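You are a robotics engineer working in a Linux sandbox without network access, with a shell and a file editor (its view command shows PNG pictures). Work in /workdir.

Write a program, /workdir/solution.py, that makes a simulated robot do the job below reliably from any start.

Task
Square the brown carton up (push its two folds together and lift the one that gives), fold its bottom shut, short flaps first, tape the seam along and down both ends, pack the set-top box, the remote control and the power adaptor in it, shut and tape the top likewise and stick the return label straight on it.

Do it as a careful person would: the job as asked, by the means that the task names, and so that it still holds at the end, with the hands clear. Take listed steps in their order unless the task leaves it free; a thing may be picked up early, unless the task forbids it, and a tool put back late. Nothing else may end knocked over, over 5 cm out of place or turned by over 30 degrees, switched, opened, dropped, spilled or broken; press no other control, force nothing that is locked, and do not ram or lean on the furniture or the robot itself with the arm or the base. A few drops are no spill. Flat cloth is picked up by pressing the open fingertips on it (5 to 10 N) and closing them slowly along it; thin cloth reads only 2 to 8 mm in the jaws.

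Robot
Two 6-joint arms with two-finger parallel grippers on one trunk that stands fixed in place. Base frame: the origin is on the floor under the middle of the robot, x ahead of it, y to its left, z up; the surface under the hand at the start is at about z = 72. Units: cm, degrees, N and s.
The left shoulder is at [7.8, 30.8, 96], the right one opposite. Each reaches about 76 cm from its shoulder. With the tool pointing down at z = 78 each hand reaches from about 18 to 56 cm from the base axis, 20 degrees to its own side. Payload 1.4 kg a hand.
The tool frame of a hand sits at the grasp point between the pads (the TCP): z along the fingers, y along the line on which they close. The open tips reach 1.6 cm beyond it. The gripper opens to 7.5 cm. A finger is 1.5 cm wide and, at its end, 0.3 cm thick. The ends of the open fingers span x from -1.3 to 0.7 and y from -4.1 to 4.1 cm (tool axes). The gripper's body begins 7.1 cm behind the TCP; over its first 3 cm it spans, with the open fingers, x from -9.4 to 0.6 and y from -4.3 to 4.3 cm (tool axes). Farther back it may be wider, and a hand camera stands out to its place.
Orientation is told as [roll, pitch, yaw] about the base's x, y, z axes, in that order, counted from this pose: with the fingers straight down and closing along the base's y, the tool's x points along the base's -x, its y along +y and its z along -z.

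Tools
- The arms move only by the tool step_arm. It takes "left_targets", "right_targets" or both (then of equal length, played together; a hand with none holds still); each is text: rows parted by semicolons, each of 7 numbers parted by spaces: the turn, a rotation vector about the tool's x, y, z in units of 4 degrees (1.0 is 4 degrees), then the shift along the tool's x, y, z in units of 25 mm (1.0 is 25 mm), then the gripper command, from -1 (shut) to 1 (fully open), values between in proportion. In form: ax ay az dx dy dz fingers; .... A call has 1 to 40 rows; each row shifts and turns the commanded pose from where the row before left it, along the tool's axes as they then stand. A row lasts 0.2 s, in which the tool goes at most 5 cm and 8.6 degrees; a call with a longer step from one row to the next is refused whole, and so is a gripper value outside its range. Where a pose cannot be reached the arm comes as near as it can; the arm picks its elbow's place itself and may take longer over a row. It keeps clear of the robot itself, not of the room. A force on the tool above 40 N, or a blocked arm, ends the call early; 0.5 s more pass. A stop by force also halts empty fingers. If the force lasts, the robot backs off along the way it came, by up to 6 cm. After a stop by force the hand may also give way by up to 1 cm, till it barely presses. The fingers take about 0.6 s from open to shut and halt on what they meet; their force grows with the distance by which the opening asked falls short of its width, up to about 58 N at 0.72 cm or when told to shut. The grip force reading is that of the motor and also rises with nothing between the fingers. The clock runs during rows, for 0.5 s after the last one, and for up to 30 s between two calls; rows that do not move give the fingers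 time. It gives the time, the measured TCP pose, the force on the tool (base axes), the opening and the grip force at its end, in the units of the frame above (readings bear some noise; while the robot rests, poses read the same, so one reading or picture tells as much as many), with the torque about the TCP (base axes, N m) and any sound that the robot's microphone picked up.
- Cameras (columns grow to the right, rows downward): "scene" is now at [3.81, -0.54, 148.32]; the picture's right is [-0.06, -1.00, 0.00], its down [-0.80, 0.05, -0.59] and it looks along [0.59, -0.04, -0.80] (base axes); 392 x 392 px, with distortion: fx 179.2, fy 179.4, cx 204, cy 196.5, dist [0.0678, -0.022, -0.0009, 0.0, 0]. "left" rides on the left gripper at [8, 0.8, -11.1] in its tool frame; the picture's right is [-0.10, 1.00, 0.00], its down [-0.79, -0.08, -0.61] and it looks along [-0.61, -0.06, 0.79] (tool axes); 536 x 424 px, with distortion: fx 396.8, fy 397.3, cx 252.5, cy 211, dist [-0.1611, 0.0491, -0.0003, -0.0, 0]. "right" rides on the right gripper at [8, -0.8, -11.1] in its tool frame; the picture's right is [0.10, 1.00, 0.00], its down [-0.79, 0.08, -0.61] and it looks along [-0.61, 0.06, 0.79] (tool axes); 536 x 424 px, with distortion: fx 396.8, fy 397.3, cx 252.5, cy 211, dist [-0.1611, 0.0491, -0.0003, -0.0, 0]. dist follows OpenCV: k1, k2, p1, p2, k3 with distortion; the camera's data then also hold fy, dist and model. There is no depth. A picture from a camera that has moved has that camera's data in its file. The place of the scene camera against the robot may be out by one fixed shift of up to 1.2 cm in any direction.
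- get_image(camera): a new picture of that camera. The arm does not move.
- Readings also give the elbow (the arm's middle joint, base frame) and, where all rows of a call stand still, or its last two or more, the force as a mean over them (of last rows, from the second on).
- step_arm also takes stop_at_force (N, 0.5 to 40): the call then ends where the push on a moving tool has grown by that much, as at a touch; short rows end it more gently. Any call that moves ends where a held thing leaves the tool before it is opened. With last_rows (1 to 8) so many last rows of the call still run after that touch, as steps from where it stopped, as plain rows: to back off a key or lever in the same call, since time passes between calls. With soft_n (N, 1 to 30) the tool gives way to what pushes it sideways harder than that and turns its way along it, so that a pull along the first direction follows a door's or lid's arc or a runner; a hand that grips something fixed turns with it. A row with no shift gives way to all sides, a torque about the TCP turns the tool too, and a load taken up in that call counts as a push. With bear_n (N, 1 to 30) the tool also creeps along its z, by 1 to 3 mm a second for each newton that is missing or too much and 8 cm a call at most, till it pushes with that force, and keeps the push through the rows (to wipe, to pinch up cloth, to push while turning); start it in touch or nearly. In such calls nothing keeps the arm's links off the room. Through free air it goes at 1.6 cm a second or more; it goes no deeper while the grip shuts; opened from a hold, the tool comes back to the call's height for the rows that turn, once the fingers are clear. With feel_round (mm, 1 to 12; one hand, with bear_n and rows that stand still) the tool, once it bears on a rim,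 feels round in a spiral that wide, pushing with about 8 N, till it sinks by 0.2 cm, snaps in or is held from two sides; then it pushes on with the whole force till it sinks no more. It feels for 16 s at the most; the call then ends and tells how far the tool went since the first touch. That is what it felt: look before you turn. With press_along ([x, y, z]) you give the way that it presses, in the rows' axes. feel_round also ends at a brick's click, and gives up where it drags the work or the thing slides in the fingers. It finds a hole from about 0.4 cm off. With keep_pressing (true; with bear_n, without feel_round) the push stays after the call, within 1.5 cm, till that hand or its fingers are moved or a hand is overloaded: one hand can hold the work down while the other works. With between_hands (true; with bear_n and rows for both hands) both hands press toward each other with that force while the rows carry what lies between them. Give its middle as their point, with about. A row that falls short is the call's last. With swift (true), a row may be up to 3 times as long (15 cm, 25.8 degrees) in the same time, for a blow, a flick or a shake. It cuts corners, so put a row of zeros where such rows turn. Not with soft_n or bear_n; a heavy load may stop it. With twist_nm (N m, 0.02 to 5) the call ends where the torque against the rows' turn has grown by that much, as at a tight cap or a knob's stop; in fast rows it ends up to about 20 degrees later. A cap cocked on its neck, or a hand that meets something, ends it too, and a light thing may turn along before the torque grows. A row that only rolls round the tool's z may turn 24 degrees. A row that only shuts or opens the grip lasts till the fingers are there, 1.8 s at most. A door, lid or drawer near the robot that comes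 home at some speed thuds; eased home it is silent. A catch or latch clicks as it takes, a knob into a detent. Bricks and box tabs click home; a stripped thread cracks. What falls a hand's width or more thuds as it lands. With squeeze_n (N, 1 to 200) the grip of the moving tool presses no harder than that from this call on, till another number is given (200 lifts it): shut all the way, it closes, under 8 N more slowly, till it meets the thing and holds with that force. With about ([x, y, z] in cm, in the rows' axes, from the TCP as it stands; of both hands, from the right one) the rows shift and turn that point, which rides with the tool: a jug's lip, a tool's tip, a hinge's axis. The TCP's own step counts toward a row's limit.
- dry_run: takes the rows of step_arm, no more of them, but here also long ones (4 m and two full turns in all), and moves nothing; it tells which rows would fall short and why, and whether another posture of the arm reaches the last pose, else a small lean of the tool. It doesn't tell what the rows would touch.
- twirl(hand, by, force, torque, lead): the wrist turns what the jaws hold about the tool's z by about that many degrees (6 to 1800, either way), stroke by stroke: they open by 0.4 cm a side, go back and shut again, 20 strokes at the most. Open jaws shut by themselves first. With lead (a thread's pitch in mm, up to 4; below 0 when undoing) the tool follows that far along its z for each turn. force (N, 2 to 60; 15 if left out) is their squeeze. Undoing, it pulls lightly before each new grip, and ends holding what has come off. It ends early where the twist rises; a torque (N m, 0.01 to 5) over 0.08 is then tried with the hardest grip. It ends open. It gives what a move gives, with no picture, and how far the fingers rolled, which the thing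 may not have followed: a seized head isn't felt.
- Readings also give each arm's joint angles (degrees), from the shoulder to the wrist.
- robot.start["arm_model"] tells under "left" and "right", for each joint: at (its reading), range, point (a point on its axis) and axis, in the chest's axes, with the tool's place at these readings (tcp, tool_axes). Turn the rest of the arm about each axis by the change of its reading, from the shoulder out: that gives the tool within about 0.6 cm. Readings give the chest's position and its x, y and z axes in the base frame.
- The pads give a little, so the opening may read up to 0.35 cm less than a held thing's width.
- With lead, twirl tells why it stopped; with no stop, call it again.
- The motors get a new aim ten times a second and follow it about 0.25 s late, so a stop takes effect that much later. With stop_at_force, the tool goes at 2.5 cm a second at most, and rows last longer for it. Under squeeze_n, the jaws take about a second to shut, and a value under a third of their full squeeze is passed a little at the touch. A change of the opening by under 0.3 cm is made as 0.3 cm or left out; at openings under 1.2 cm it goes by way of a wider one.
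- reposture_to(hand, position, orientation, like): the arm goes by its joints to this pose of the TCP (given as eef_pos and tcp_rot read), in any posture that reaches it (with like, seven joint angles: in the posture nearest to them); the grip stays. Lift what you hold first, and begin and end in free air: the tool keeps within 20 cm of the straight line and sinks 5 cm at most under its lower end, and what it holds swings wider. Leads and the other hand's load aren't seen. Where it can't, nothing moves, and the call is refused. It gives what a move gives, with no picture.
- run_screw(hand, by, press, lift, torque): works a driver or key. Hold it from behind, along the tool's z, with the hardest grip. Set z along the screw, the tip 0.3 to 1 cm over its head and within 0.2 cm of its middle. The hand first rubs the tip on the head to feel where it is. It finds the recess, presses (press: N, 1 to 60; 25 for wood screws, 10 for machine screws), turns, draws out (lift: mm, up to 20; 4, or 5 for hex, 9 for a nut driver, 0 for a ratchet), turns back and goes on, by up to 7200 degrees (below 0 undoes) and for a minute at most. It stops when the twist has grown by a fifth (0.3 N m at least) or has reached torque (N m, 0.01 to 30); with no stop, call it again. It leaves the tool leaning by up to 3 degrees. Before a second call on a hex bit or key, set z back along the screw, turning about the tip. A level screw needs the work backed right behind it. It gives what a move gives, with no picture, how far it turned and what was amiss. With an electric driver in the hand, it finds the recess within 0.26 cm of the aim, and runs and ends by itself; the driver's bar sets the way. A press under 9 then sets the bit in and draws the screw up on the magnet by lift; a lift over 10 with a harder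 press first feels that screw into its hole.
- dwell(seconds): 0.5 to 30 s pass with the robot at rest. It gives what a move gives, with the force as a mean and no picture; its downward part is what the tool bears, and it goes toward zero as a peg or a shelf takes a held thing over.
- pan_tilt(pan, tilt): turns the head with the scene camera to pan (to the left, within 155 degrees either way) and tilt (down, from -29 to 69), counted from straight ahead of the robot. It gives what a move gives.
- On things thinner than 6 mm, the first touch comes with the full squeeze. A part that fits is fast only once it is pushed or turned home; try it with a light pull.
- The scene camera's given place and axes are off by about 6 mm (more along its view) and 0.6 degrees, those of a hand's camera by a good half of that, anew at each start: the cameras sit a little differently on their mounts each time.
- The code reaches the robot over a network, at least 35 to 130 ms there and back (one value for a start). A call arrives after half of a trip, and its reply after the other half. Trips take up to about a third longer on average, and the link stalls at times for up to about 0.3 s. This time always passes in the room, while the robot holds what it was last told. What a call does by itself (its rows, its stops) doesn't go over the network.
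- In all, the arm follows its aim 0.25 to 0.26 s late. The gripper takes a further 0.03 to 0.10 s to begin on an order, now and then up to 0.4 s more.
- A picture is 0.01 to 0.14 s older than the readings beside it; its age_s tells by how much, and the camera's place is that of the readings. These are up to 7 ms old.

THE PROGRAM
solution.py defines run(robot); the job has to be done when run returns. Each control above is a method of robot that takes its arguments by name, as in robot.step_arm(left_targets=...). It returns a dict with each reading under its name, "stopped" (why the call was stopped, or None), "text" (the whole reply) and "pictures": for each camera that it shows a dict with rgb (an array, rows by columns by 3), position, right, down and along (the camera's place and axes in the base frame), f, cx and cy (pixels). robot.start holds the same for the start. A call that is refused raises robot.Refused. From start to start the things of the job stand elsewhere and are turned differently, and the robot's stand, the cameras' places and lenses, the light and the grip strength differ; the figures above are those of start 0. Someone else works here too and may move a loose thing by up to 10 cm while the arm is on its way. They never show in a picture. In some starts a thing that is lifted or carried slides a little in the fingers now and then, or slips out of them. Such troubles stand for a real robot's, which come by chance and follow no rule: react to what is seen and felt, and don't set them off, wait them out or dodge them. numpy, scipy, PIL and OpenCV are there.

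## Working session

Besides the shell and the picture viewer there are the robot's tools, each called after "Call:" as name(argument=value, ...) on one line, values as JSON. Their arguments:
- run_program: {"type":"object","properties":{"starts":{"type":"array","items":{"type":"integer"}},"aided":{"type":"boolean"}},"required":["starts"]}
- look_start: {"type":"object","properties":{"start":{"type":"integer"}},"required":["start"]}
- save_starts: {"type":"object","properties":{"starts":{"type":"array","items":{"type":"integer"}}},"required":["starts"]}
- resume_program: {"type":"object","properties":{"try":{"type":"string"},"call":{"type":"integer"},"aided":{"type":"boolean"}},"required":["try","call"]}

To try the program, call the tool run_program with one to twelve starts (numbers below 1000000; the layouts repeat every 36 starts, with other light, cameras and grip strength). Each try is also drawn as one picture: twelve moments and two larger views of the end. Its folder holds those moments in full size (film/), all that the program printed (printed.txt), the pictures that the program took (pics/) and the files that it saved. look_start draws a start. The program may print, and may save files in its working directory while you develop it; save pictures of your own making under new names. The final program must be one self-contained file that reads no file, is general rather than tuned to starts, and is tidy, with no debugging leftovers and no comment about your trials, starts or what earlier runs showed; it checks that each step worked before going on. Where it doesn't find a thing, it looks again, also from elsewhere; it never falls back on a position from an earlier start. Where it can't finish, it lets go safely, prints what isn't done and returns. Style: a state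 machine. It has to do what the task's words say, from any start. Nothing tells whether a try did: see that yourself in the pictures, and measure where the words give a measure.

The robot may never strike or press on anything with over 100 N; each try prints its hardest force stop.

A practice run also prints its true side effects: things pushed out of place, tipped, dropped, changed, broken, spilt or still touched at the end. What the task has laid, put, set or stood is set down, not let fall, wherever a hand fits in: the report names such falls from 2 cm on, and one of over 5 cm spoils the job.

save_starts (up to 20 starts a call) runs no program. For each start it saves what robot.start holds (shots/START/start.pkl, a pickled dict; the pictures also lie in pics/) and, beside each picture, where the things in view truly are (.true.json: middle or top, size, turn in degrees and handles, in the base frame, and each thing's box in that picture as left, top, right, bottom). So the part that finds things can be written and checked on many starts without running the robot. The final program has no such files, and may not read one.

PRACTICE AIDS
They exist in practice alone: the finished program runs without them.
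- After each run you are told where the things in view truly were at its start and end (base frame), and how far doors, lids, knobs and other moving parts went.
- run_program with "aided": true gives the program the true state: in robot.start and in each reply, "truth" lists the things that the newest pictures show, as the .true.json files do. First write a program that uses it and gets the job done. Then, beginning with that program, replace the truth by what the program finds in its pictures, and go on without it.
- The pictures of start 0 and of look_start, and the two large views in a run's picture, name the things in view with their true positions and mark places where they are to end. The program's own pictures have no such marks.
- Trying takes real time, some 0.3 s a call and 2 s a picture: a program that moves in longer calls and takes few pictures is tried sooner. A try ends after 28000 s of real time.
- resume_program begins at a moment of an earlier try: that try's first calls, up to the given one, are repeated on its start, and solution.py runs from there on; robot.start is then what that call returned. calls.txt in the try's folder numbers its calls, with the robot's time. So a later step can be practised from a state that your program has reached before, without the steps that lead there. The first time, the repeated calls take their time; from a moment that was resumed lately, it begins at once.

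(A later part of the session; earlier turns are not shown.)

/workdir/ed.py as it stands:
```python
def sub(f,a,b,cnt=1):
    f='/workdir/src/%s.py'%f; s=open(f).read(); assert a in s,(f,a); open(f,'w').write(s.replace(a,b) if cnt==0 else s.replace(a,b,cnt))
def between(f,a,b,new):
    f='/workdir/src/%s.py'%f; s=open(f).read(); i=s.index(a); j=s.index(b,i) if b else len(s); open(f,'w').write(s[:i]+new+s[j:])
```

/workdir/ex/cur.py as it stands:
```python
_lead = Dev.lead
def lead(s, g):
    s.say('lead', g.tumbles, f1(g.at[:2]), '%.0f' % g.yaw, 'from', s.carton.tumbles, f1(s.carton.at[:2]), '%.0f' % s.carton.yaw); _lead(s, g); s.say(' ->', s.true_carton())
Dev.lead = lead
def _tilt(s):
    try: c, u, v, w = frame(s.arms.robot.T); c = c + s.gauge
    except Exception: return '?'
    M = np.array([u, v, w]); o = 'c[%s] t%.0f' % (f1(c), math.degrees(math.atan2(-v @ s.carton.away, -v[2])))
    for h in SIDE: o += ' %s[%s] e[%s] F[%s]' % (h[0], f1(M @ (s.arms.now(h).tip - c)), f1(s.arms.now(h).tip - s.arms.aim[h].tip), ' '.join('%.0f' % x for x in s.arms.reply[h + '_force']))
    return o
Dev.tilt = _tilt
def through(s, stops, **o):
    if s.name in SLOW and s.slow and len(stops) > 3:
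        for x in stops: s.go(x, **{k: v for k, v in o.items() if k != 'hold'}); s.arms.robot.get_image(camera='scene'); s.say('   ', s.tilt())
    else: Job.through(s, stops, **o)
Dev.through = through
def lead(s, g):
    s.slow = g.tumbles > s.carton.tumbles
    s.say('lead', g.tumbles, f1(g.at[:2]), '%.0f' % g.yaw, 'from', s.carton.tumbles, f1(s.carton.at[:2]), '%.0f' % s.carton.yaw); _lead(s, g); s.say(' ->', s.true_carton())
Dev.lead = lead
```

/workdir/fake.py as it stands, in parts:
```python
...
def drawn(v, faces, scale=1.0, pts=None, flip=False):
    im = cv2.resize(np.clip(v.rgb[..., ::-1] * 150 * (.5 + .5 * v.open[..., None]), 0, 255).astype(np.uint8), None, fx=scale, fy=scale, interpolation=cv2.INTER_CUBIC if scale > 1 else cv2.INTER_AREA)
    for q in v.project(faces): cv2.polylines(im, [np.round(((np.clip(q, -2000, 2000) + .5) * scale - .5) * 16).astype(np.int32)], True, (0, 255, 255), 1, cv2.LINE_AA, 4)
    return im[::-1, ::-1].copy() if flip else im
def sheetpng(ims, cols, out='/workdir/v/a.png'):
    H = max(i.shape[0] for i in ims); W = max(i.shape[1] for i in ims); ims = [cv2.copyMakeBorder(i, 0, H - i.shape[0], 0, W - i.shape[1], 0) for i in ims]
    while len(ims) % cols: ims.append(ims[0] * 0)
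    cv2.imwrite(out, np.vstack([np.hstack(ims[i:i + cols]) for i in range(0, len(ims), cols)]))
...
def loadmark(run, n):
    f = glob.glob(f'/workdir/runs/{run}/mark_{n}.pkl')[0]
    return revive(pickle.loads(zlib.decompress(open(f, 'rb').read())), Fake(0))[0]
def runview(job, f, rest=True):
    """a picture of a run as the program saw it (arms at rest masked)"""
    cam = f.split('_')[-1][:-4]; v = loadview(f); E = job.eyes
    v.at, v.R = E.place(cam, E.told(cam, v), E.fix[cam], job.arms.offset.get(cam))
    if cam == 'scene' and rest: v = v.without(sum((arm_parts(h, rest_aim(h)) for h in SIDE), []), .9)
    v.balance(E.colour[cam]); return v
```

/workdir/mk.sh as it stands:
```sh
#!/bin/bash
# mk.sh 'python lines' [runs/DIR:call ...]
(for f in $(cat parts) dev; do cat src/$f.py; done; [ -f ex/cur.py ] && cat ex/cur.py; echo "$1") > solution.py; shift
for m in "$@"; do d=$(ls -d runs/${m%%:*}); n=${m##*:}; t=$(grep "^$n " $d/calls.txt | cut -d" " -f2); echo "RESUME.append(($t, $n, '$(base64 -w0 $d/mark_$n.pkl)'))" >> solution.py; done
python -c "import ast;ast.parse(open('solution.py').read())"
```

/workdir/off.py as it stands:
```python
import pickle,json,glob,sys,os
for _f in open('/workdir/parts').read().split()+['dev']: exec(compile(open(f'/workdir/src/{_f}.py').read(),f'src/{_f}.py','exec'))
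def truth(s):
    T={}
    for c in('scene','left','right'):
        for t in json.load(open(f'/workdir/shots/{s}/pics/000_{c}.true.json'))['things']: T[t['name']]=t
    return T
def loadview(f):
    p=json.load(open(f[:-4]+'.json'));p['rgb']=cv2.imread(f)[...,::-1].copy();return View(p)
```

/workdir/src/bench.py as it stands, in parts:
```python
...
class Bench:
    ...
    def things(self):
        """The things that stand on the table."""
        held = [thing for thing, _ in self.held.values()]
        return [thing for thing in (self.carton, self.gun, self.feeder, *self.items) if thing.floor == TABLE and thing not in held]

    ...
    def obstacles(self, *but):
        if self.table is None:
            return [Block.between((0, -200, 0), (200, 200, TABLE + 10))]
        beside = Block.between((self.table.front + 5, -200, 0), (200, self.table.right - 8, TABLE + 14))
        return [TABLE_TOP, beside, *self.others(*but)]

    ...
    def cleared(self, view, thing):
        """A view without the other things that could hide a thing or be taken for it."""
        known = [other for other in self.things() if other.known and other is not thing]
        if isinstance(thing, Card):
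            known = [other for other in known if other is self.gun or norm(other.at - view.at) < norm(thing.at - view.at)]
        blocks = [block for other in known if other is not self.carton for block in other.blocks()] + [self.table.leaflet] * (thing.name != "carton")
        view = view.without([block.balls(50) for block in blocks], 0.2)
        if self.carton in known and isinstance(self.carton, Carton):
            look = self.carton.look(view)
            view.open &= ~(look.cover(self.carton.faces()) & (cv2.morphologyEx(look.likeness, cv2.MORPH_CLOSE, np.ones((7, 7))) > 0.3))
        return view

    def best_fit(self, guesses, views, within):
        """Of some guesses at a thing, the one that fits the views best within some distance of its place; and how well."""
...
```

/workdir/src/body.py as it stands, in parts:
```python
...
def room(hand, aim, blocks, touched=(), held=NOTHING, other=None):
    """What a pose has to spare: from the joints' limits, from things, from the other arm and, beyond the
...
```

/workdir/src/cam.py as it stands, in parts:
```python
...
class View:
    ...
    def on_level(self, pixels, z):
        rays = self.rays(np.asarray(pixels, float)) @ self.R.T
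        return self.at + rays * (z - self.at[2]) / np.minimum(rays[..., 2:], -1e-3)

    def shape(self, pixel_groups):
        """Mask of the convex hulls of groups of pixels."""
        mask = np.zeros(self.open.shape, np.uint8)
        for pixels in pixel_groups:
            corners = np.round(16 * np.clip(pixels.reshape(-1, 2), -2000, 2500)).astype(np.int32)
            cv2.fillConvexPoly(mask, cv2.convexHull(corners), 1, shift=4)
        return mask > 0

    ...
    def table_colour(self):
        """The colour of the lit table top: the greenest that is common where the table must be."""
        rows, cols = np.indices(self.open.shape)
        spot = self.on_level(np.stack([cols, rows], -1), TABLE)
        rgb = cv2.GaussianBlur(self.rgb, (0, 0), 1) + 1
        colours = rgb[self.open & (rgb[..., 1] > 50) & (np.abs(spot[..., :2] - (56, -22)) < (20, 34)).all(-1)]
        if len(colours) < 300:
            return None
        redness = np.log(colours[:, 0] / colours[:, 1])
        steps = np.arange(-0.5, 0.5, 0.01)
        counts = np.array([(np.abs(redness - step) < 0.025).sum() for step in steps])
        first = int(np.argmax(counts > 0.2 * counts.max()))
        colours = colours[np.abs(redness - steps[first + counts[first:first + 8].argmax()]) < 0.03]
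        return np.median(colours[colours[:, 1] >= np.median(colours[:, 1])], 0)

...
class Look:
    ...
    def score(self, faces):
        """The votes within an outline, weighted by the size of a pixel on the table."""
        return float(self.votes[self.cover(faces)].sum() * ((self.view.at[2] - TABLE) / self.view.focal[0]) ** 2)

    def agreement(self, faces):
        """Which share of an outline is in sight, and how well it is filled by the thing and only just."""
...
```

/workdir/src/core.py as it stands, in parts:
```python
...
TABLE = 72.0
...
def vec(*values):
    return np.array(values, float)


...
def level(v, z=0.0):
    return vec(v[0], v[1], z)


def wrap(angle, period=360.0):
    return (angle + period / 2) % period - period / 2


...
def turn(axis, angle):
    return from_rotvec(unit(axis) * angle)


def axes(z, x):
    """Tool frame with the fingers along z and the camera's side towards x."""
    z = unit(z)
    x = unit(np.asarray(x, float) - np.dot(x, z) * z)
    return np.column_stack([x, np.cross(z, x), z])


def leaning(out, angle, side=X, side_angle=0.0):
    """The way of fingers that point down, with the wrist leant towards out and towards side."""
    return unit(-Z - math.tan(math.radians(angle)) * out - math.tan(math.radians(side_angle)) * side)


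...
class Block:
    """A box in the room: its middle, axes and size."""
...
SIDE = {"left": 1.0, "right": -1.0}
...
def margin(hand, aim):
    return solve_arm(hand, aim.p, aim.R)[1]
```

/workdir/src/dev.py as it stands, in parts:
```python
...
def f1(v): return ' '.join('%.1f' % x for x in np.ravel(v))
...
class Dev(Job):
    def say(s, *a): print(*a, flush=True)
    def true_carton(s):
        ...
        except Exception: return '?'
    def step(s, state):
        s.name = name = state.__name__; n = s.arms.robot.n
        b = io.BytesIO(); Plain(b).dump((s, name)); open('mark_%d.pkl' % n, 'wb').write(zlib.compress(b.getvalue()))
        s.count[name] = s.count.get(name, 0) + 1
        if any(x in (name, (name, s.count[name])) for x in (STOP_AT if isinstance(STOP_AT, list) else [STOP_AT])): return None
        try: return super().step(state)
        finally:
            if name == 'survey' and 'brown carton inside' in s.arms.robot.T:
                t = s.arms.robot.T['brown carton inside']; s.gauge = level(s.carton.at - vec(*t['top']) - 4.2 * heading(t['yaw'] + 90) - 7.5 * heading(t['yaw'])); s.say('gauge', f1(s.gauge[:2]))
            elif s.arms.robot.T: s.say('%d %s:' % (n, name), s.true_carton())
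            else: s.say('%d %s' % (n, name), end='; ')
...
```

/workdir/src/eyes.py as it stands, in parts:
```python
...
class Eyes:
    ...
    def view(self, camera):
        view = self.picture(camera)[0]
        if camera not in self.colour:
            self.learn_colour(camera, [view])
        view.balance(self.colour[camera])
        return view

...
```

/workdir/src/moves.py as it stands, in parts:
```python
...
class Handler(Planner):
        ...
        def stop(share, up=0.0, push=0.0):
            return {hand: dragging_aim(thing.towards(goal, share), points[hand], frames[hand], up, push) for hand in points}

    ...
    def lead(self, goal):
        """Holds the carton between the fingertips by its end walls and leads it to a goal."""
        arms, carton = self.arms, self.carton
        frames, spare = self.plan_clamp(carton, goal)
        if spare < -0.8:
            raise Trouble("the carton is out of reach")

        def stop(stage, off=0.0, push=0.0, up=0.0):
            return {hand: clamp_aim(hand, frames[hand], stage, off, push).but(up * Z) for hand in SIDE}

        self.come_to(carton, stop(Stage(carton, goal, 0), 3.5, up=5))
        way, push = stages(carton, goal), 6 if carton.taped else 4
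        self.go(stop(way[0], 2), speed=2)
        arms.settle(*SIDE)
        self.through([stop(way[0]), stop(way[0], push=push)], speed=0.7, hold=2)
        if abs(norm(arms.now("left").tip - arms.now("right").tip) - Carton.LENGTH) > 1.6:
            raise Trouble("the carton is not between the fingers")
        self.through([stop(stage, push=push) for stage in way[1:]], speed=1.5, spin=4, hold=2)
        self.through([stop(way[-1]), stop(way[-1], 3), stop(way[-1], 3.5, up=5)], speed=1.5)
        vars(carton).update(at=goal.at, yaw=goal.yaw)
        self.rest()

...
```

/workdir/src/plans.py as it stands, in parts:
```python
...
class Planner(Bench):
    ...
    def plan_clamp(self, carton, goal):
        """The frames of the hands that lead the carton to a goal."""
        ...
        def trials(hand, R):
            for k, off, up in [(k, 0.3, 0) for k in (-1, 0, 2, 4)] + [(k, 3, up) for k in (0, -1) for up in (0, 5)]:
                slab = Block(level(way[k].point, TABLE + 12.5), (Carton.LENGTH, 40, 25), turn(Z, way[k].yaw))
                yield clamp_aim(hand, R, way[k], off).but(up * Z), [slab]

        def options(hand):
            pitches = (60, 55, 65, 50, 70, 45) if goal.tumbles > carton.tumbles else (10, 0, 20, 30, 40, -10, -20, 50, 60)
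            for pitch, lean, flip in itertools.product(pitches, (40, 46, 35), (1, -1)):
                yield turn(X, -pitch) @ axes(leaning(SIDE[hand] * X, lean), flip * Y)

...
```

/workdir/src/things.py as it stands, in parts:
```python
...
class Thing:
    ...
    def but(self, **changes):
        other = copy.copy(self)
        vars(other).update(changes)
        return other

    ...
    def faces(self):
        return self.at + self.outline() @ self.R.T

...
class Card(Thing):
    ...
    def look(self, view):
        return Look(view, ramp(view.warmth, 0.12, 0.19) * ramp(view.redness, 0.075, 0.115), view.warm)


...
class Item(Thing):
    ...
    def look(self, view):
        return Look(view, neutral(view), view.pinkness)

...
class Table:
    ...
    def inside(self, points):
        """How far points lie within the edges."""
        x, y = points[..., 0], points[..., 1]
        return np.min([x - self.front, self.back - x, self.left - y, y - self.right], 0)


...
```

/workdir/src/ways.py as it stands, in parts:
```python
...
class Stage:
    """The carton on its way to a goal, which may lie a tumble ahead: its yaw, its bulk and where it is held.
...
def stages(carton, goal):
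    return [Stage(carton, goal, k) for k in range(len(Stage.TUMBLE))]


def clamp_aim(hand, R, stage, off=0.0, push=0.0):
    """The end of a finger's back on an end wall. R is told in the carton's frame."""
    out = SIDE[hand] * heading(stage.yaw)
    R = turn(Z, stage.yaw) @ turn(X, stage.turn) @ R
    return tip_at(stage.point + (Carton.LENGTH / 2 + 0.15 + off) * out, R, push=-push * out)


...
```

Call:
resume_program(try="060_start14", call=189, aided=true)

```text
start 14: the program ran to its end; ended at 417 s after 20 calls; force stops 0; side effects: none; picture: runs/064_start14/film.png
truly, at the start (base frame, cm): brown carton middle [41.0, -13.4, 72.2], turned -88.0 degrees; set-top box middle [30.5, 11.8, 73.4], turned 117.0 degrees; brown carton inside top [36.8, -13.5, 79.8], turned -88.0 degrees; remote control middle [44.9, 20.1, 73.0], turned 17.0 degrees; power adaptor middle [47.5, 6.9, 73.5], turned 150.0 degrees; return label middle [62.3, 10.9, 79.5], turned -73.0 degrees; brown carton front bottom flap middle [32.3, -13.7, 72.2], turned to 0.0 degrees (shut 90.0, open 0.0); brown carton left bottom flap middle [32.6, -10.2, 72.8], turned to 0.0 degrees (shut 90.0, open 0.0); brown carton left wall middle [40.8, -9.9, 72.8], turned to 2.0 degrees (shut 90.0, open 0.0); brown carton back bottom flap middle [32.9, -28.7, 73.1], turned to 0.0 degrees (shut 90.0, open 0.0); brown carton back wall middle [41.6, -28.4, 73.1], turned to 178.0 degrees (shut 90.0, open 0.0); brown carton front top flap middle [49.6, -13.0, 72.2], turned to 0.0 degrees (shut 90.0, open 0.0); brown carton left top flap middle [49.1, -9.5, 72.8], turned to 0.0 degrees (shut 90.0, open 0.0); brown carton back top flap middle [50.2, -28.0, 73.1], turned to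 0.0 degrees (shut 90.0, open 0.0); blue tape gun middle [51.7, -46.1, 74.9], turned -2.0 degrees; label feeder middle [65.4, 11.8, 75.7], turned -73.0 degrees
truly, at the end (base frame, cm): brown carton middle [40.0, -20.5, 84.4], turned -48.0 degrees; set-top box middle [30.5, 11.8, 73.4], turned 117.0 degrees; brown carton inside top [45.7, -15.3, 88.6], turned -48.0 degrees; remote control middle [44.9, 20.1, 73.0], turned 17.0 degrees; power adaptor middle [47.5, 6.9, 73.5], turned 150.0 degrees; return label middle [62.3, 10.9, 79.5], turned -73.0 degrees; blue tape gun middle [33.6, -52.0, 74.9], turned 28.0 degrees; brown carton front bottom flap middle [42.8, -17.9, 89.2], turned to 90.2 degrees (shut 90.0, open 0.0); brown carton front top flap middle [40.0, -20.4, 75.8], turned to 1.5 degrees (shut 90.0, open 0.0); brown carton left bottom flap middle [40.8, -10.2, 88.8], turned to 90.0 degrees (shut 90.0, open 0.0)
truly, parts that move: brown carton front bottom flap turns from 90 (shut) to 0 (open) degrees: 0 at the start, 0 to 90.2 on the way, 90.2 at the end; brown carton left bottom flap turns from 90 (shut) to 0 (open) degrees: 0 at the start, 0 to 90 on the way, 90 at the end; brown carton left wall turns from 90 (shut) to 0 (open) degrees: 2 at the start, 2 to 2 on the way, 2 at the end; brown carton back bottom flap turns from 90 (shut) to 0 (open) degrees: 0 at the start, 0 to 90.3 on the way, 90.3 at the end; brown carton back wall turns from 90 (shut) to 0 (open) degrees: 178 at the start, 178 to 178 on the way, 178 at the end; brown carton front top flap turns from 90 (shut) to 0 (open) degrees: 0 at the start, 0 to 1.5 on the way, 1.5 at the end; brown carton left top flap turns from 90 (shut) to 0 (open) degrees: 0 at the start, 0 to 0 on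 the way, 0 at the end; brown carton back top flap turns from 90 (shut) to 0 (open) degrees: 0 at the start, 0 to 0 on the way, 0 at the end
lead 1 45.0 -15.0 95 from 1 45.3 -15.6 135
tumble: the carton is out of reach
189 tumble: ?
lead 1 45.0 -15.0 95 from 1 45.3 -15.6 135
tumble: the carton is out of reach
194 tumble: ?
lead 1 45.0 -15.0 95 from 1 45.3 -15.6 134
tumble: the carton is out of reach
199 tumble: ?
lead 1 45.0 -15.0 95 from 1 45.3 -15.7 135
tumble: the carton is out of reach
204 tumble: ?
```

```bash
cd /workdir && python - <<'E'
from fake import *
job=loadmark('060_start14',189)
for at,yaw in (((45.3,-15.6),135),((45.3,-15.6),130),((43,-15.6),135),((41,-17),130)):
    c=job.carton; c.at=vec(*at,0); c.yaw=yaw; c.flaps=np.full(4,90.)
    goal=c.but(at=vec(45,-15,0),yaw=95); way=stages(c,goal); blocks=job.obstacles(c)
    print(at,yaw,'plan %.1f'%job.plan_clamp(c,goal)[1])
    for hand in SIDE:
        res=[]
        for pitch,lean,flip in itertools.product((10,0,20,30,40,-10,-20,50,60),(40,46,35,30,25),(1,-1)):
            R=turn(X,-pitch)@axes(leaning(SIDE[hand]*X,lean),flip*Y); r=[];m=[]
            for k,off,up in [(k,.3,0) for k in (-1,0,2,4)]+[(k,3,up) for k in (0,-1) for up in (0,5)]:
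                slab=Block(level(way[k].point,TABLE+12.5),(22.1,40,25),turn(Z,way[k].yaw)); a=clamp_aim(hand,R,way[k],off).but(up*Z)
                r.append(room(hand,a,blocks,[slab])); m.append(margin(hand,a))
            res.append((min(r),pitch,lean,flip,r,m))
        for x in sorted(res,key=lambda x:-x[0])[:2]: print('  ',hand,x[1:4],f1(x[4]),'|',' '.join('%.0f'%v for v in x[5]))
E
```

```text
(45.3, -15.6) 135 plan -5.9
   left (10, 46, 1) 2.5 2.5 2.5 2.5 2.5 2.5 2.5 2.5 | 55 32 48 61 32 32 54 54
   left (0, 46, 1) 2.5 2.5 2.5 2.5 2.5 2.5 2.5 2.5 | 50 28 43 60 28 28 49 49
   right (60, 30, 1) 0.5 0.5 0.5 0.5 2.5 2.4 2.5 2.5 | 33 24 26 33 23 14 36 40
   right (50, 30, 1) 0.5 0.5 0.5 0.5 2.4 0.2 2.5 2.5 | 43 24 33 38 14 3 43 43
(45.3, -15.6) 130 plan 1.3
   left (10, 46, 1) 2.5 2.5 2.5 2.5 2.5 2.5 2.5 2.5 | 55 38 51 63 38 38 54 54
   left (0, 46, 1) 2.5 2.5 2.5 2.5 2.5 2.5 2.5 2.5 | 50 33 47 58 34 34 49 49
   right (60, 35, 1) 1.3 1.3 1.3 1.3 2.5 1.7 2.5 2.5 | 37 22 24 29 20 10 34 34
   right (50, 30, 1) 0.5 0.5 0.5 0.5 2.5 2.5 2.5 2.5 | 43 32 34 39 27 17 43 43
(43, -15.6) 135 plan -3.6
   left (10, 46, 1) 2.5 2.5 2.5 2.5 2.5 2.5 2.5 2.5 | 55 30 47 60 30 30 54 54
   left (0, 46, 1) 2.5 2.5 2.5 2.5 2.5 2.5 2.5 2.5 | 50 26 42 59 25 25 49 49
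   right (60, 30, 1) 0.5 0.5 0.5 0.5 2.5 2.5 2.5 2.5 | 33 24 26 33 24 18 36 40
   right (50, 30, 1) 0.5 0.5 0.5 0.5 2.5 1.6 2.5 2.5 | 43 28 33 38 20 10 43 43
(41, -17) 130 plan 1.3
   left (10, 46, 1) 2.5 2.5 2.5 2.5 2.5 2.5 2.5 2.5 | 55 33 49 60 33 33 54 54
   left (0, 46, 1) 2.5 2.5 2.5 2.5 2.5 2.5 2.5 2.5 | 50 29 44 59 29 29 49 49
   right (60, 35, 1) 1.3 1.3 1.3 1.3 2.5 1.8 2.5 2.5 | 37 22 23 28 20 11 34 34
   right (50, 35, 1) 1.3 1.3 1.3 1.3 2.5 1.0 2.5 2.5 | 40 25 30 33 16 7 38 38
```

```bash
cd /workdir && python - <<'E'
from ed import *
sub('plans','(10, 0, 20, 30, 40, -10, -20, 50, 60)','(10, 0, 20, 30, 40, -10, -20, 50, 60, 70)')
sub('plans','''            for pitch, lean, flip in itertools.product(pitches, (40, 46, 35), (1, -1)):
                yield turn(X, -pitch) @ axes(leaning(SIDE[hand] * X, lean), flip * Y)''','''            for pitch, lean in itertools.product(pitches, (40, 46, 35, 31)):
                yield turn(X, -pitch) @ axes(leaning(SIDE[hand] * X, lean), Y)''')
sub('plans','for up in (0, 5)]','for up in (0, 2)]')
sub('moves','stop(Stage(carton, goal, 0), 3.5, up=5)','stop(Stage(carton, goal, 0), 3.2, up=2)')
sub('moves','stop(way[-1], 3), stop(way[-1], 3.5, up=5)]','stop(way[-1], 2.5), stop(way[-1], 3.2, up=2)]')
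E
./mk.sh "STOP_AT=[('tumble',5),('pack',1)]; TRACE=(); SLOW=('tumble',)" 060_start14:189
```

```text
(no output)
```

Call:
resume_program(try="060_start14", call=189, aided=true)

```text
start 14: the program ran to its end; ended at 429 s after 52 calls; force stops 0; side effects: none; picture: runs/065_start14/film.png
truly, at the start (base frame, cm): brown carton middle [41.0, -13.4, 72.2], turned -88.0 degrees; set-top box middle [30.5, 11.8, 73.4], turned 117.0 degrees; brown carton inside top [36.8, -13.5, 79.8], turned -88.0 degrees; remote control middle [44.9, 20.1, 73.0], turned 17.0 degrees; power adaptor middle [47.5, 6.9, 73.5], turned 150.0 degrees; return label middle [62.3, 10.9, 79.5], turned -73.0 degrees; brown carton front bottom flap middle [32.3, -13.7, 72.2], turned to 0.0 degrees (shut 90.0, open 0.0); brown carton left bottom flap middle [32.6, -10.2, 72.8], turned to 0.0 degrees (shut 90.0, open 0.0); brown carton left wall middle [40.8, -9.9, 72.8], turned to 2.0 degrees (shut 90.0, open 0.0); brown carton back bottom flap middle [32.9, -28.7, 73.1], turned to 0.0 degrees (shut 90.0, open 0.0); brown carton back wall middle [41.6, -28.4, 73.1], turned to 178.0 degrees (shut 90.0, open 0.0); brown carton front top flap middle [49.6, -13.0, 72.2], turned to 0.0 degrees (shut 90.0, open 0.0); brown carton left top flap middle [49.1, -9.5, 72.8], turned to 0.0 degrees (shut 90.0, open 0.0); brown carton back top flap middle [50.2, -28.0, 73.1], turned to 0.0 degrees (shut 90.0, open 0.0); blue tape gun middle [51.7, -46.1, 74.9], turned -2.0 degrees; label feeder middle [65.4, 11.8, 75.7], turned -73.0 degrees
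truly, at the end (base frame, cm): brown carton middle [53.4, -14.2, 77.0], turned -87.0 degrees; set-top box middle [30.5, 11.8, 73.4], turned 117.0 degrees; remote control middle [44.9, 20.1, 73.0], turned 17.0 degrees; power adaptor middle [47.5, 6.9, 73.5], turned 150.0 degrees; return label middle [62.3, 10.9, 79.5], turned -73.0 degrees; blue tape gun middle [33.6, -52.0, 74.9], turned 28.0 degrees; brown carton right top flap middle [46.2, -26.0, 85.2], turned to -0.0 degrees (shut 90.0, open 0.0); brown carton right wall middle [46.2, -26.0, 77.0], turned to 87.8 degrees (shut 90.0, open 0.0); brown carton back top flap middle [38.1, -15.5, 85.6], turned to 1.1 degrees (shut 90.0, open 0.0); brown carton back wall middle [38.1, -15.5, 77.0], turned to 92.2 degrees (shut 90.0, open 0.0); brown carton right bottom flap middle [45.9, -22.2, 72.6], turned to 89.9 degrees (shut 90.0, open 0.0)
truly, parts that move: brown carton front bottom flap turns from 90 (shut) to 0 (open) degrees: 0 at the start, 0 to 90.2 on the way, 90.2 at the end; brown carton left bottom flap turns from 90 (shut) to 0 (open) degrees: 0 at the start, 0 to 90 on the way, 89.9 at the end; brown carton left wall turns from 90 (shut) to 0 (open) degrees: 2 at the start, 2 to 87.8 on the way, 87.8 at the end; brown carton back bottom flap turns from 90 (shut) to 0 (open) degrees: 0 at the start, 0 to 90.3 on the way, 90.1 at the end; brown carton back wall turns from 90 (shut) to 0 (open) degrees: 178 at the start, 92.2 to 178 on the way, 92.2 at the end; brown carton front top flap turns from 90 (shut) to 0 (open) degrees: 0 at the start, 0 to 1.5 on the way, 1 at the end; brown carton left top flap turns from 90 (shut) to 0 (open) degrees: 0 at the start, 0 to 1.1 on the way, 1 at the end; brown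 carton back top flap turns from 90 (shut) to 0 (open) degrees: 0 at the start, 0 to 1.1 on the way, 1.1 at the end
lead 2 45.0 -15.0 95 from 1 45.3 -15.6 135
    c[44.0 -16.3 86.2] t11 l[-11.6 1.1 -0.6] e[-0.1 0.2 -0.4] F[-3 1 -3] r[11.1 1.0 -0.4] e[0.0 -0.0 0.0] F[10 -9 -2]
    c[42.7 -16.3 87.3] t27 l[-11.6 1.2 -0.9] e[-0.3 0.3 -0.6] F[-3 4 -2] r[11.0 1.0 -0.7] e[-0.2 0.2 -0.0] F[4 -6 -2]
    c[41.3 -16.1 87.1] t45 l[-11.5 1.4 -0.9] e[-0.2 0.2 -0.4] F[-6 9 -2] r[11.0 1.0 -0.7] e[0.0 0.2 0.4] F[-0 -6 -0]
    c[40.2 -15.5 85.1] t60 l[-11.5 1.5 -0.9] e[-0.1 0.2 -0.2] F[-9 10 -1] r[11.0 1.1 -0.8] e[0.2 0.2 0.3] F[-3 -5 -0]
    c[42.5 -15.3 83.0] t71 l[-11.5 1.5 -0.9] e[-0.0 0.2 -0.2] F[-4 8 -1] r[11.0 1.1 -0.8] e[-0.1 0.2 0.3] F[-8 -4 -0]
    c[45.0 -15.1 79.8] t90 l[-11.4 1.4 -1.0] e[-0.0 0.2 0.4] F[-10 10 2] r[11.0 1.1 -0.9] e[-0.1 0.1 0.3] F[-4 -6 1]
 -> T1 @45,-15,95 e[-0.2 0.4 4.5 1.0] w88/90 f-,-,-,-
189 tumble: T1 @45,-15,95 e[-0.2 0.4 4.5 1.0] w88/90 f-,-,-,-
lead 3 45.0 -15.0 95 from 2 44.9 -14.7 94
    c[44.0 -15.1 81.5] t102 l[-11.4 0.8 0.5] e[0.5 0.2 0.0] F[-1 6 -4] r[11.1 1.4 0.7] e[-0.3 0.1 -0.0] F[-1 -7 -4]
    c[42.9 -15.2 82.5] t119 l[-11.4 0.6 0.7] e[0.4 0.2 -0.1] F[0 6 -3] r[11.0 1.5 0.7] e[-0.4 0.1 0.1] F[-4 -4 1]
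    c[42.0 -15.3 82.3] t138 l[-11.4 0.5 1.0] e[0.4 0.2 -0.2] F[-7 8 0] r[11.0 1.6 0.6] e[-0.4 0.1 0.4] F[-5 -4 -0]
    c[41.1 -15.4 81.0] t155 l[-11.4 0.6 1.0] e[0.4 0.2 -0.2] F[-5 9 1] r[11.0 1.7 0.6] e[-0.3 0.1 0.5] F[-4 -5 1]
    c[43.2 -15.2 79.6] t158 l[-11.4 0.5 0.9] e[0.4 0.2 -0.3] F[-9 10 1] r[11.0 1.7 0.6] e[-0.4 0.2 0.6] F[-4 -6 1]
    c[45.0 -15.0 77.1] t180 l[-11.4 0.7 1.0] e[0.2 0.2 -0.3] F[-10 10 1] r[11.0 1.6 0.6] e[-0.5 0.2 0.4] F[-10 -4 2]
 -> T2 @45,-15,95 e[0.0 0.3 2.8 2.1] w88/90 f-,-0,-,1
214 tumble: T2 @45,-15,95 e[0.0 0.3 2.8 2.1] w88/90 f-,-0,-,1
239 tumble: T3 @45,-15,96 e[-0.2 0.8 0.2 3.0] w88/90 f-,-0,-,1
```

```bash
cd /workdir && mv ex/cur.py ex/tumble_trace.py && ./mk.sh "STOP_AT=[('pack',6),('fold_short',1)]; TRACE=(); SLOW=()" 065_start14:239
```

```text
(no output)
```

Call:
resume_program(try="065_start14", call=239, aided=true)

```text
start 14: the program crashed; ended at 523 s after 86 calls; force stops 1, the hardest at 40 N; side effects: none; picture: runs/066_start14/film.png
truly, at the start (base frame, cm): brown carton middle [41.0, -13.4, 72.2], turned -88.0 degrees; set-top box middle [30.5, 11.8, 73.4], turned 117.0 degrees; brown carton inside top [36.8, -13.5, 79.8], turned -88.0 degrees; remote control middle [44.9, 20.1, 73.0], turned 17.0 degrees; power adaptor middle [47.5, 6.9, 73.5], turned 150.0 degrees; return label middle [62.3, 10.9, 79.5], turned -73.0 degrees; brown carton front bottom flap middle [32.3, -13.7, 72.2], turned to 0.0 degrees (shut 90.0, open 0.0); brown carton left bottom flap middle [32.6, -10.2, 72.8], turned to 0.0 degrees (shut 90.0, open 0.0); brown carton left wall middle [40.8, -9.9, 72.8], turned to 2.0 degrees (shut 90.0, open 0.0); brown carton back bottom flap middle [32.9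, -28.7, 73.1], turned to 0.0 degrees (shut 90.0, open 0.0); brown carton back wall middle [41.6, -28.4, 73.1], turned to 178.0 degrees (shut 90.0, open 0.0); brown carton front top flap middle [49.6, -13.0, 72.2], turned to 0.0 degrees (shut 90.0, open 0.0); brown carton left top flap middle [49.1, -9.5, 72.8], turned to 0.0 degrees (shut 90.0, open 0.0); brown carton back top flap middle [50.2, -28.0, 73.1], turned to 0.0 degrees (shut 90.0, open 0.0); blue tape gun middle [51.7, -46.1, 74.9], turned -2.0 degrees; label feeder middle [65.4, 11.8, 75.7], turned -73.0 degrees
truly, at the end (base frame, cm): brown carton middle [53.4, -14.2, 77.0], turned -87.0 degrees; set-top box middle [30.5, 11.8, 73.4], turned 117.0 degrees; remote control middle [44.9, 20.1, 73.0], turned 17.0 degrees; power adaptor middle [47.5, 6.9, 73.5], turned 150.0 degrees; return label middle [62.3, 10.9, 79.5], turned -73.0 degrees; blue tape gun middle [33.6, -52.0, 74.9], turned 28.0 degrees; brown carton right wall middle [46.2, -26.0, 77.0], turned to 87.8 degrees (shut 90.0, open 0.0); brown carton right top flap middle [46.2, -26.0, 85.2], turned to -0.0 degrees (shut 90.0, open 0.0); sealing ring middle [74.3, -74.8, 72.4], turned 90.0 degrees; sprayer leaflet middle [50.9, -95.8, 85.3], turned 90.0 degrees; brown carton right bottom flap middle [45.9, -22.2, 72.6], turned to 89.9 degrees (shut 90.0, open 0.0); brown carton back wall middle [38.1, -15.5, 77.0], turned to 92.2 degrees (shut 90.0, open 0.0)
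truly, parts that move: brown carton front bottom flap turns from 90 (shut) to 0 (open) degrees: 0 at the start, 0 to 90.2 on the way, 90.2 at the end; brown carton left bottom flap turns from 90 (shut) to 0 (open) degrees: 0 at the start, 0 to 90 on the way, 89.9 at the end; brown carton left wall turns from 90 (shut) to 0 (open) degrees: 2 at the start, 2 to 87.8 on the way, 87.8 at the end; brown carton back bottom flap turns from 90 (shut) to 0 (open) degrees: 0 at the start, 0 to 90.3 on the way, 90.1 at the end; brown carton back wall turns from 90 (shut) to 0 (open) degrees: 178 at the start, 92.2 to 178 on the way, 92.2 at the end; brown carton front top flap turns from 90 (shut) to 0 (open) degrees: 0 at the start, 0 to 1.5 on the way, 1 at the end; brown carton left top flap turns from 90 (shut) to 0 (open) degrees: 0 at the start, 0 to 1.1 on the way, 1 at the end; brown carton back top flap turns from 90 (shut) to 0 (open) degrees: 0 at the start, 0 to 1.1 on the way, 1.1 at the end
239 tumble: T3 @45,-15,96 e[-0.2 0.8 0.2 3.0] w88/90 f-,-0,-,1
pack: the set-top box was missed
241 pack: T3 @45,-15,96 e[-0.1 0.8 0.2 2.9] w88/90 f-,-0,-,1
STOP 275 stopped in row 1 (right hand): the force on the tool passed its limit at 40 N (the readings are from after the stop); the commanded pose is now the measured one
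pack: the set-top box has slipped out
258 pack: T3 @45,-15,96 e[-0.1 0.8 0.2 3.0] w88/90 f-,-0,-,1
pack: the set-top box has been moved
280 pack: T3 @45,-15,96 e[-0.1 0.8 0.2 2.9] w88/90 f-,-0,-,1
pack: the set-top box has been moved
293 pack: T3 @45,-15,96 e[-0.1 0.8 0.2 3.3] w88/90 f-,-0,-,1
pack: the set-top box was missed
305 pack: ?
Traceback (most recent call last):
  File "solution.py", line 1965, in step
    return state()
  File "solution.py", line 1937, in pack
    hand = self.take(item, self.packing_grasps(item, carton)[0], vec(38, 2, 0))
  File "solution.py", line 1622, in take
    self.pick(thing, grasp)
    ~~~~~~~~~^^^^^^^^^^^^^^
  File "solution.py", line 1576, in pick
    raise Trouble(f"the {thing.name} was missed")
<run_path>.Trouble: the set-top box was missed

During handling of the above exception, another exception occurred:

Traceback (most recent call last):
  File "solution.py", line 2069, in run
    return job.run(getattr(job, name))
           ~~~~~~~^^^^^^^^^^^^^^^^^^^^
  File "solution.py", line 1975, in run
    state = self.step(state)
  File "solution.py", line 2058, in step
    try: return super().step(state)
                ~~~~~~~~~~~~^^^^^^^
  File "solution.py", line 1968, in step
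    self.let_go()
    ~~~~~~~~~~~^^
  File "solution.py", line 1730, in let_go
    self.rest()
    ~~~~~~~~~^^
  File "solution.py", line 1172, in rest
    self.arms.travel({hand: rest_aim(hand) for hand in hands or SIDE}, self.obstacles())
    ~~~~~~~~~~~~~~~~^^^^^^^^^^^^^^^^^^^^^^^^^^^^^^^^^^^^^^^^^^^^^^^^^^^^^^^^^^^^^^^^^^^^
  File "solution.py", line 507, in travel
    way = find_way(hand, start, goal.but(gap=start.gap), lambda aim: room(hand, aim, blocks, held=held, other=other))
  File "solution.py", line 357, in find_way
    raise Trouble(f"no free way for the {hand} arm")
<run_path>.Trouble: no free way for the right arm
```

```bash
cd /workdir && ls runs/066_start14/pics/*.png | xargs -n1 basename | tr '\n' ' '; python - <<'E'
from fake import *
for r,n in (('056_start14',109),('060_start14',189),('066_start14',241),('066_start14',258),('066_start14',280),('066_start14',293),('066_start14',305)):
    j=loadmark(r,n); print(n,' | '.join('%s %s %.0f'%(t.name[:6],f1(t.at[:2]),t.yaw) for t in j.things()))
print(vars(j.table))
E
```

```text
284_scene.png 285_scene.png 287_scene.png 288_scene.png 292_scene.png 293_right.png 304_scene.png 305_scene.png 311_scene.png 312_right.png 326_scene.png 327_scene.png 333_scene.png 334_right.png 339_scene.png 340_scene.png 345_scene.png 346_right.png 351_scene.png 352_scene.png 358_scene.png 359_right.png 109 carton 44.9 -15.0 94 | tape g 32.0 -52.0 30 | label  61.1 10.8 18 | set-to 42.0 -61.1 1 | remote 44.0 20.0 16 | power  47.4 6.5 151
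189 carton 45.0 -15.4 133 | tape g 32.5 -52.0 29 | label  61.1 10.8 18 | set-to 42.0 -61.1 1 | remote 44.0 20.0 16 | power  47.4 6.5 151
241 carton 44.8 -14.5 96 | tape g 32.5 -52.0 29 | label  61.1 10.8 18 | set-to 42.0 -61.1 1 | remote 44.0 20.0 16 | power  47.4 6.5 151
258 carton 44.9 -14.5 96 | tape g 32.5 -52.0 29 | label  61.1 10.8 18 | set-to 38.8 -63.7 1 | remote 44.0 20.0 16 | power  47.4 6.5 151
280 carton 44.9 -14.5 96 | tape g 32.5 -52.0 29 | label  61.1 10.8 18 | set-to 39.3 -63.8 1 | remote 44.0 20.0 16 | power  47.4 6.5 151
293 carton 44.9 -14.5 96 | tape g 32.5 -52.0 29 | label  61.1 10.8 18 | set-to 39.4 -63.8 1 | remote 44.0 20.0 16 | power  47.4 6.5 151
305 carton 44.9 -14.5 96 | tape g 32.5 -52.0 29 | label  61.1 10.8 18 | set-to 39.1 -63.9 180 | remote 44.0 20.0 16 | power  47.4 6.5 151
{'front': np.float64(24.0), 'right': np.float64(-61.0), 'back': np.float64(91.2), 'left': np.float64(25.799999999999997), 'leaflet': <off.Block object at 0x7f2cfcd1b4d0>}
```

View /workdir/runs/066_start14/film.png

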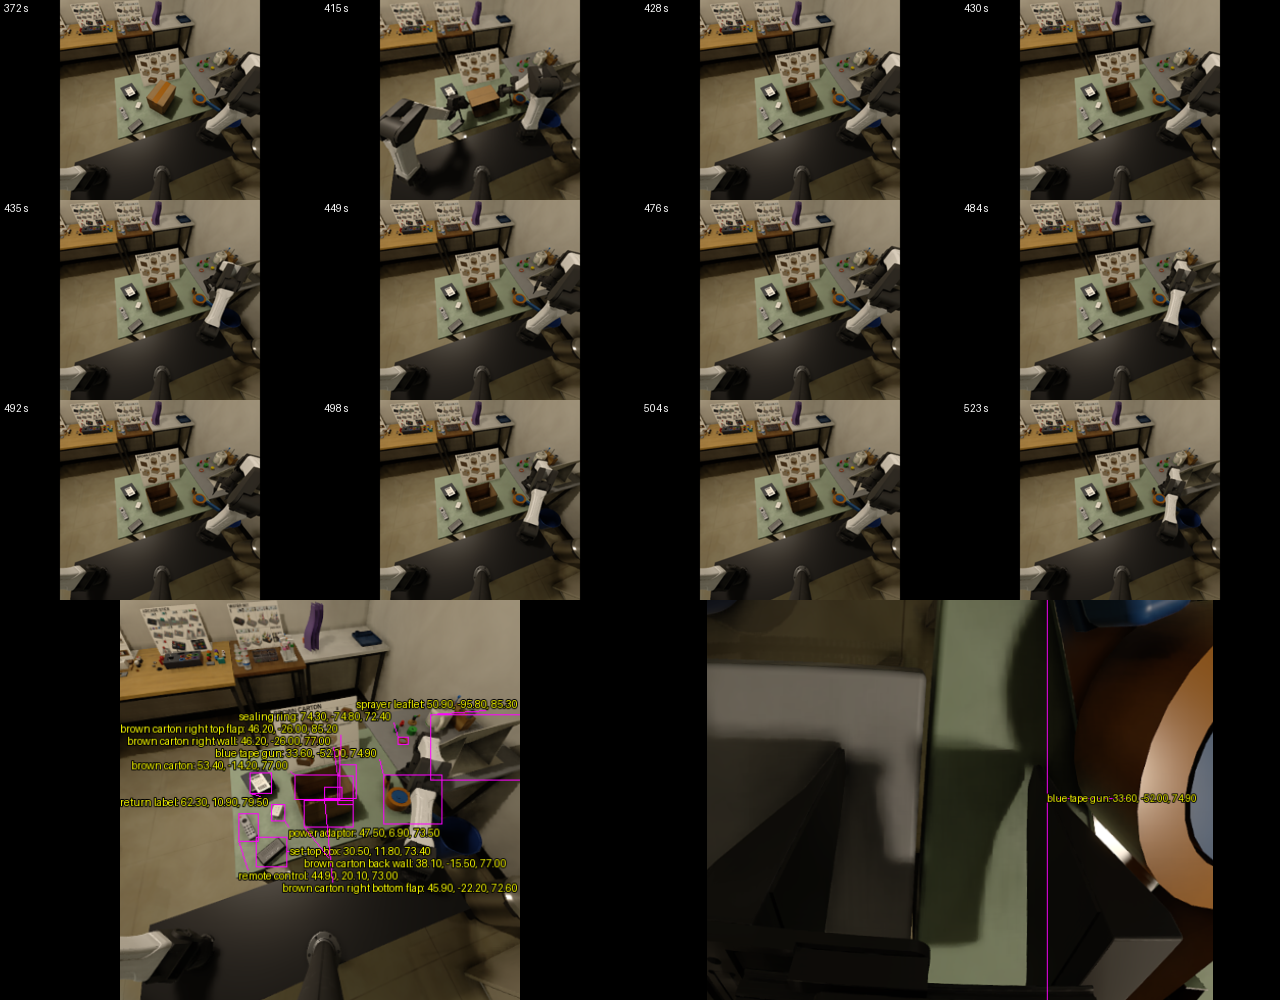

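```bash
cd /workdir && python - <<'E'
from ed import *
sub('cam','''    def shape(self, pixel_groups):''','''    def spots(self, z):
        """The point of a level that each pixel shows."""
        return self.on_level(np.stack(np.indices(self.open.shape)[::-1], -1), z)

    def shape(self, pixel_groups):''')
sub('cam','''        rows, cols = np.indices(self.open.shape)
        spot = self.on_level(np.stack([cols, rows], -1), TABLE)
        rgb = cv2.GaussianBlur(self.rgb, (0, 0), 1) + 1
''','''        spot, rgb = self.spots(TABLE), cv2.GaussianBlur(self.rgb, (0, 0), 1) + 1
''')
sub('bench','''        if self.carton in known and isinstance''','''        if isinstance(thing, (Item, Feeder)):
            view.open &= self.table.inside(view.spots(thing.height)) > 0
        if self.carton in known and isinstance''')
E
python - <<'E'
from fake import *
j=loadmark('066_start14',241)
import glob
for f in sorted(glob.glob('runs/043_start14/pics/*scene.png'))[1:5]+['runs/066_start14/pics/284_scene.png']:
    v=runview(j,f); t=j.items[0]; t.known=False; ok=j.spot(t,[v]); print(f,ok,f1(t.at[:2]),'%.0f'%t.yaw)
E
```

```text
runs/043_start14/pics/004_scene.png True 29.5 11.6 117
runs/043_start14/pics/005_scene.png True 29.5 11.6 117
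runs/043_start14/pics/047_scene.png True 29.5 11.6 117
runs/043_start14/pics/048_scene.png True 29.5 11.6 117
runs/066_start14/pics/284_scene.png True 29.4 11.6 118
```

```bash
cd /workdir && python - <<'E'
from ed import *
sub('dev','''            elif s.arms.robot.T: s.say(''','''            elif s.arms.robot.T and name == 'pack': s.say('%d pack:' % n, s.true_carton(), s.inbox())
            elif s.arms.robot.T: s.say(''')
sub('dev','''    def step(s, state):''','''    def inbox(s):
        T = s.arms.robot.T; c = s.carton
        return ' '.join('%s[%s %.0f]' % (t.name[:3], f1(np.array([c.along, c.away, Z]) @ (vec(*T[t.name]['centre']) + s.gauge - level(c.at, TABLE))), wrap(T[t.name]['yaw'] - c.yaw, 180)) for t in s.items if t.name in T and t.floor > TABLE)
    def step(s, state):''')
E
./mk.sh "STOP_AT=[('pack',6),('fold_short',1)]; TRACE=('pack',); SLOW=()" 066_start14:241
```

```text
(no output)
```

Call:
resume_program(try="066_start14", call=241, aided=true)

```text
start 14: the program ran to its end; ended at 491 s after 62 calls; force stops 0; side effects: none; picture: runs/067_start14/film.png
truly, at the start (base frame, cm): brown carton middle [41.0, -13.4, 72.2], turned -88.0 degrees; set-top box middle [30.5, 11.8, 73.4], turned 117.0 degrees; brown carton inside top [36.8, -13.5, 79.8], turned -88.0 degrees; remote control middle [44.9, 20.1, 73.0], turned 17.0 degrees; power adaptor middle [47.5, 6.9, 73.5], turned 150.0 degrees; return label middle [62.3, 10.9, 79.5], turned -73.0 degrees; brown carton front bottom flap middle [32.3, -13.7, 72.2], turned to 0.0 degrees (shut 90.0, open 0.0); brown carton left bottom flap middle [32.6, -10.2, 72.8], turned to 0.0 degrees (shut 90.0, open 0.0); brown carton left wall middle [40.8, -9.9, 72.8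], turned to 2.0 degrees (shut 90.0, open 0.0); brown carton back bottom flap middle [32.9, -28.7, 73.1], turned to 0.0 degrees (shut 90.0, open 0.0); brown carton back wall middle [41.6, -28.4, 73.1], turned to 178.0 degrees (shut 90.0, open 0.0); brown carton front top flap middle [49.6, -13.0, 72.2], turned to 0.0 degrees (shut 90.0, open 0.0); brown carton left top flap middle [49.1, -9.5, 72.8], turned to 0.0 degrees (shut 90.0, open 0.0); brown carton back top flap middle [50.2, -28.0, 73.1], turned to 0.0 degrees (shut 90.0, open 0.0); blue tape gun middle [51.7, -46.1, 74.9], turned -2.0 degrees; label feeder middle [65.4, 11.8, 75.7], turned -73.0 degrees
truly, at the end (base frame, cm): brown carton middle [53.4, -14.2, 77.0], turned -87.0 degrees; set-top box middle [30.5, 11.8, 73.4], turned 117.0 degrees; remote control middle [44.9, 20.1, 73.0], turned 17.0 degrees; power adaptor middle [47.5, 6.9, 73.5], turned 150.0 degrees; return label middle [62.3, 10.9, 79.5], turned -73.0 degrees; blue tape gun middle [33.6, -52.0, 74.9], turned 28.0 degrees; brown carton right top flap middle [46.2, -26.0, 85.2], turned to -0.0 degrees (shut 90.0, open 0.0); brown carton right wall middle [46.2, -26.0, 77.0], turned to 87.8 degrees (shut 90.0, open 0.0); brown carton back top flap middle [38.1, -15.5, 85.6], turned to 1.1 degrees (shut 90.0, open 0.0); brown carton back wall middle [38.1, -15.5, 77.0], turned to 92.2 degrees (shut 90.0, open 0.0); brown carton right bottom flap middle [45.9, -22.2, 72.6], turned to 89.9 degrees (shut 90.0, open 0.0)
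truly, parts that move: brown carton front bottom flap turns from 90 (shut) to 0 (open) degrees: 0 at the start, 0 to 0 on the way, 0 at the end; brown carton left bottom flap turns from 90 (shut) to 0 (open) degrees: 0 at the start, 0 to 0 on the way, 0 at the end; brown carton left wall turns from 90 (shut) to 0 (open) degrees: 2 at the start, 2 to 2 on the way, 2 at the end; brown carton back bottom flap turns from 90 (shut) to 0 (open) degrees: 0 at the start, 0 to 0 on the way, 0 at the end; brown carton back wall turns from 90 (shut) to 0 (open) degrees: 178 at the start, 92.2 to 178 on the way, 92.2 at the end; brown carton front top flap turns from 90 (shut) to 0 (open) degrees: 0 at the start, 0 to 0 on the way, 0 at the end; brown carton left top flap turns from 90 (shut) to 0 (open) degrees: 0 at the start, 0 to 0 on the way, 0 at the end; brown carton back top flap turns from 90 (shut) to 0 (open) degrees: 0 at the start, 0 to 1.1 on the way, 1.1 at the end
pack: the set-top box is not to be seen
241 pack: T3 @45,-15,96 e[-0.1 0.8 0.2 3.1] w88/90 f-,-0,-,1 
pack: the set-top box is not to be seen
254 pack: T3 @45,-15,96 e[-0.1 0.8 0.2 3.2] w88/90 f-,-0,-,1 
pack: the set-top box is not to be seen
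267 pack: T3 @45,-15,96 e[-0.1 0.8 0.2 3.1] w88/90 f-,-0,-,1 
pack: the set-top box is not to be seen
278 pack: T3 @45,-15,96 e[-0.1 0.8 0.2 3.1] w88/90 f-,-0,-,1 
pack: the set-top box is not to be seen
291 pack: T3 @45,-15,96 e[-0.2 0.8 0.2 3.1] w88/90 f-,-0,-,1
```

```bash
cd /workdir && python - <<'E'
from fake import *
j=loadmark('066_start14',241)
v=runview(j,'runs/066_start14/pics/284_scene.png'); t=j.items[0]; c=j.cleared(v,t); ims=[]
for w in (14,200):
    f,q=j.best_fit([t],[c],w); L=t.look(c); print(f1(f.at[:2]),f.yaw,q,L.agreement(f.faces()),L.score(f.faces()), j.table.inside(f.at))
    ims.append(drawn(c,f.faces(),3)[350:850,300:1050])
ims[1]=cv2.cvtColor(cv2.resize((L.likeness*c.open*200+c.open*40).astype(np.uint8),None,fx=3,fy=3,interpolation=0),cv2.COLOR_GRAY2BGR)[350:850,300:1050]
sheetpng(ims,2)
E
```

```text
42.0 -61.1 0.5237999903890601 0.6143697666841873 (np.float64(0.4855769230769231), 0.6326183736154007) 9.779664335859795 -0.1069469295717198
29.4 11.6 117.89116240878603 0.713554087295774 (np.float64(0.9974937343358395), 0.713554087295774) 34.466640449005716 5.44915439795572
```

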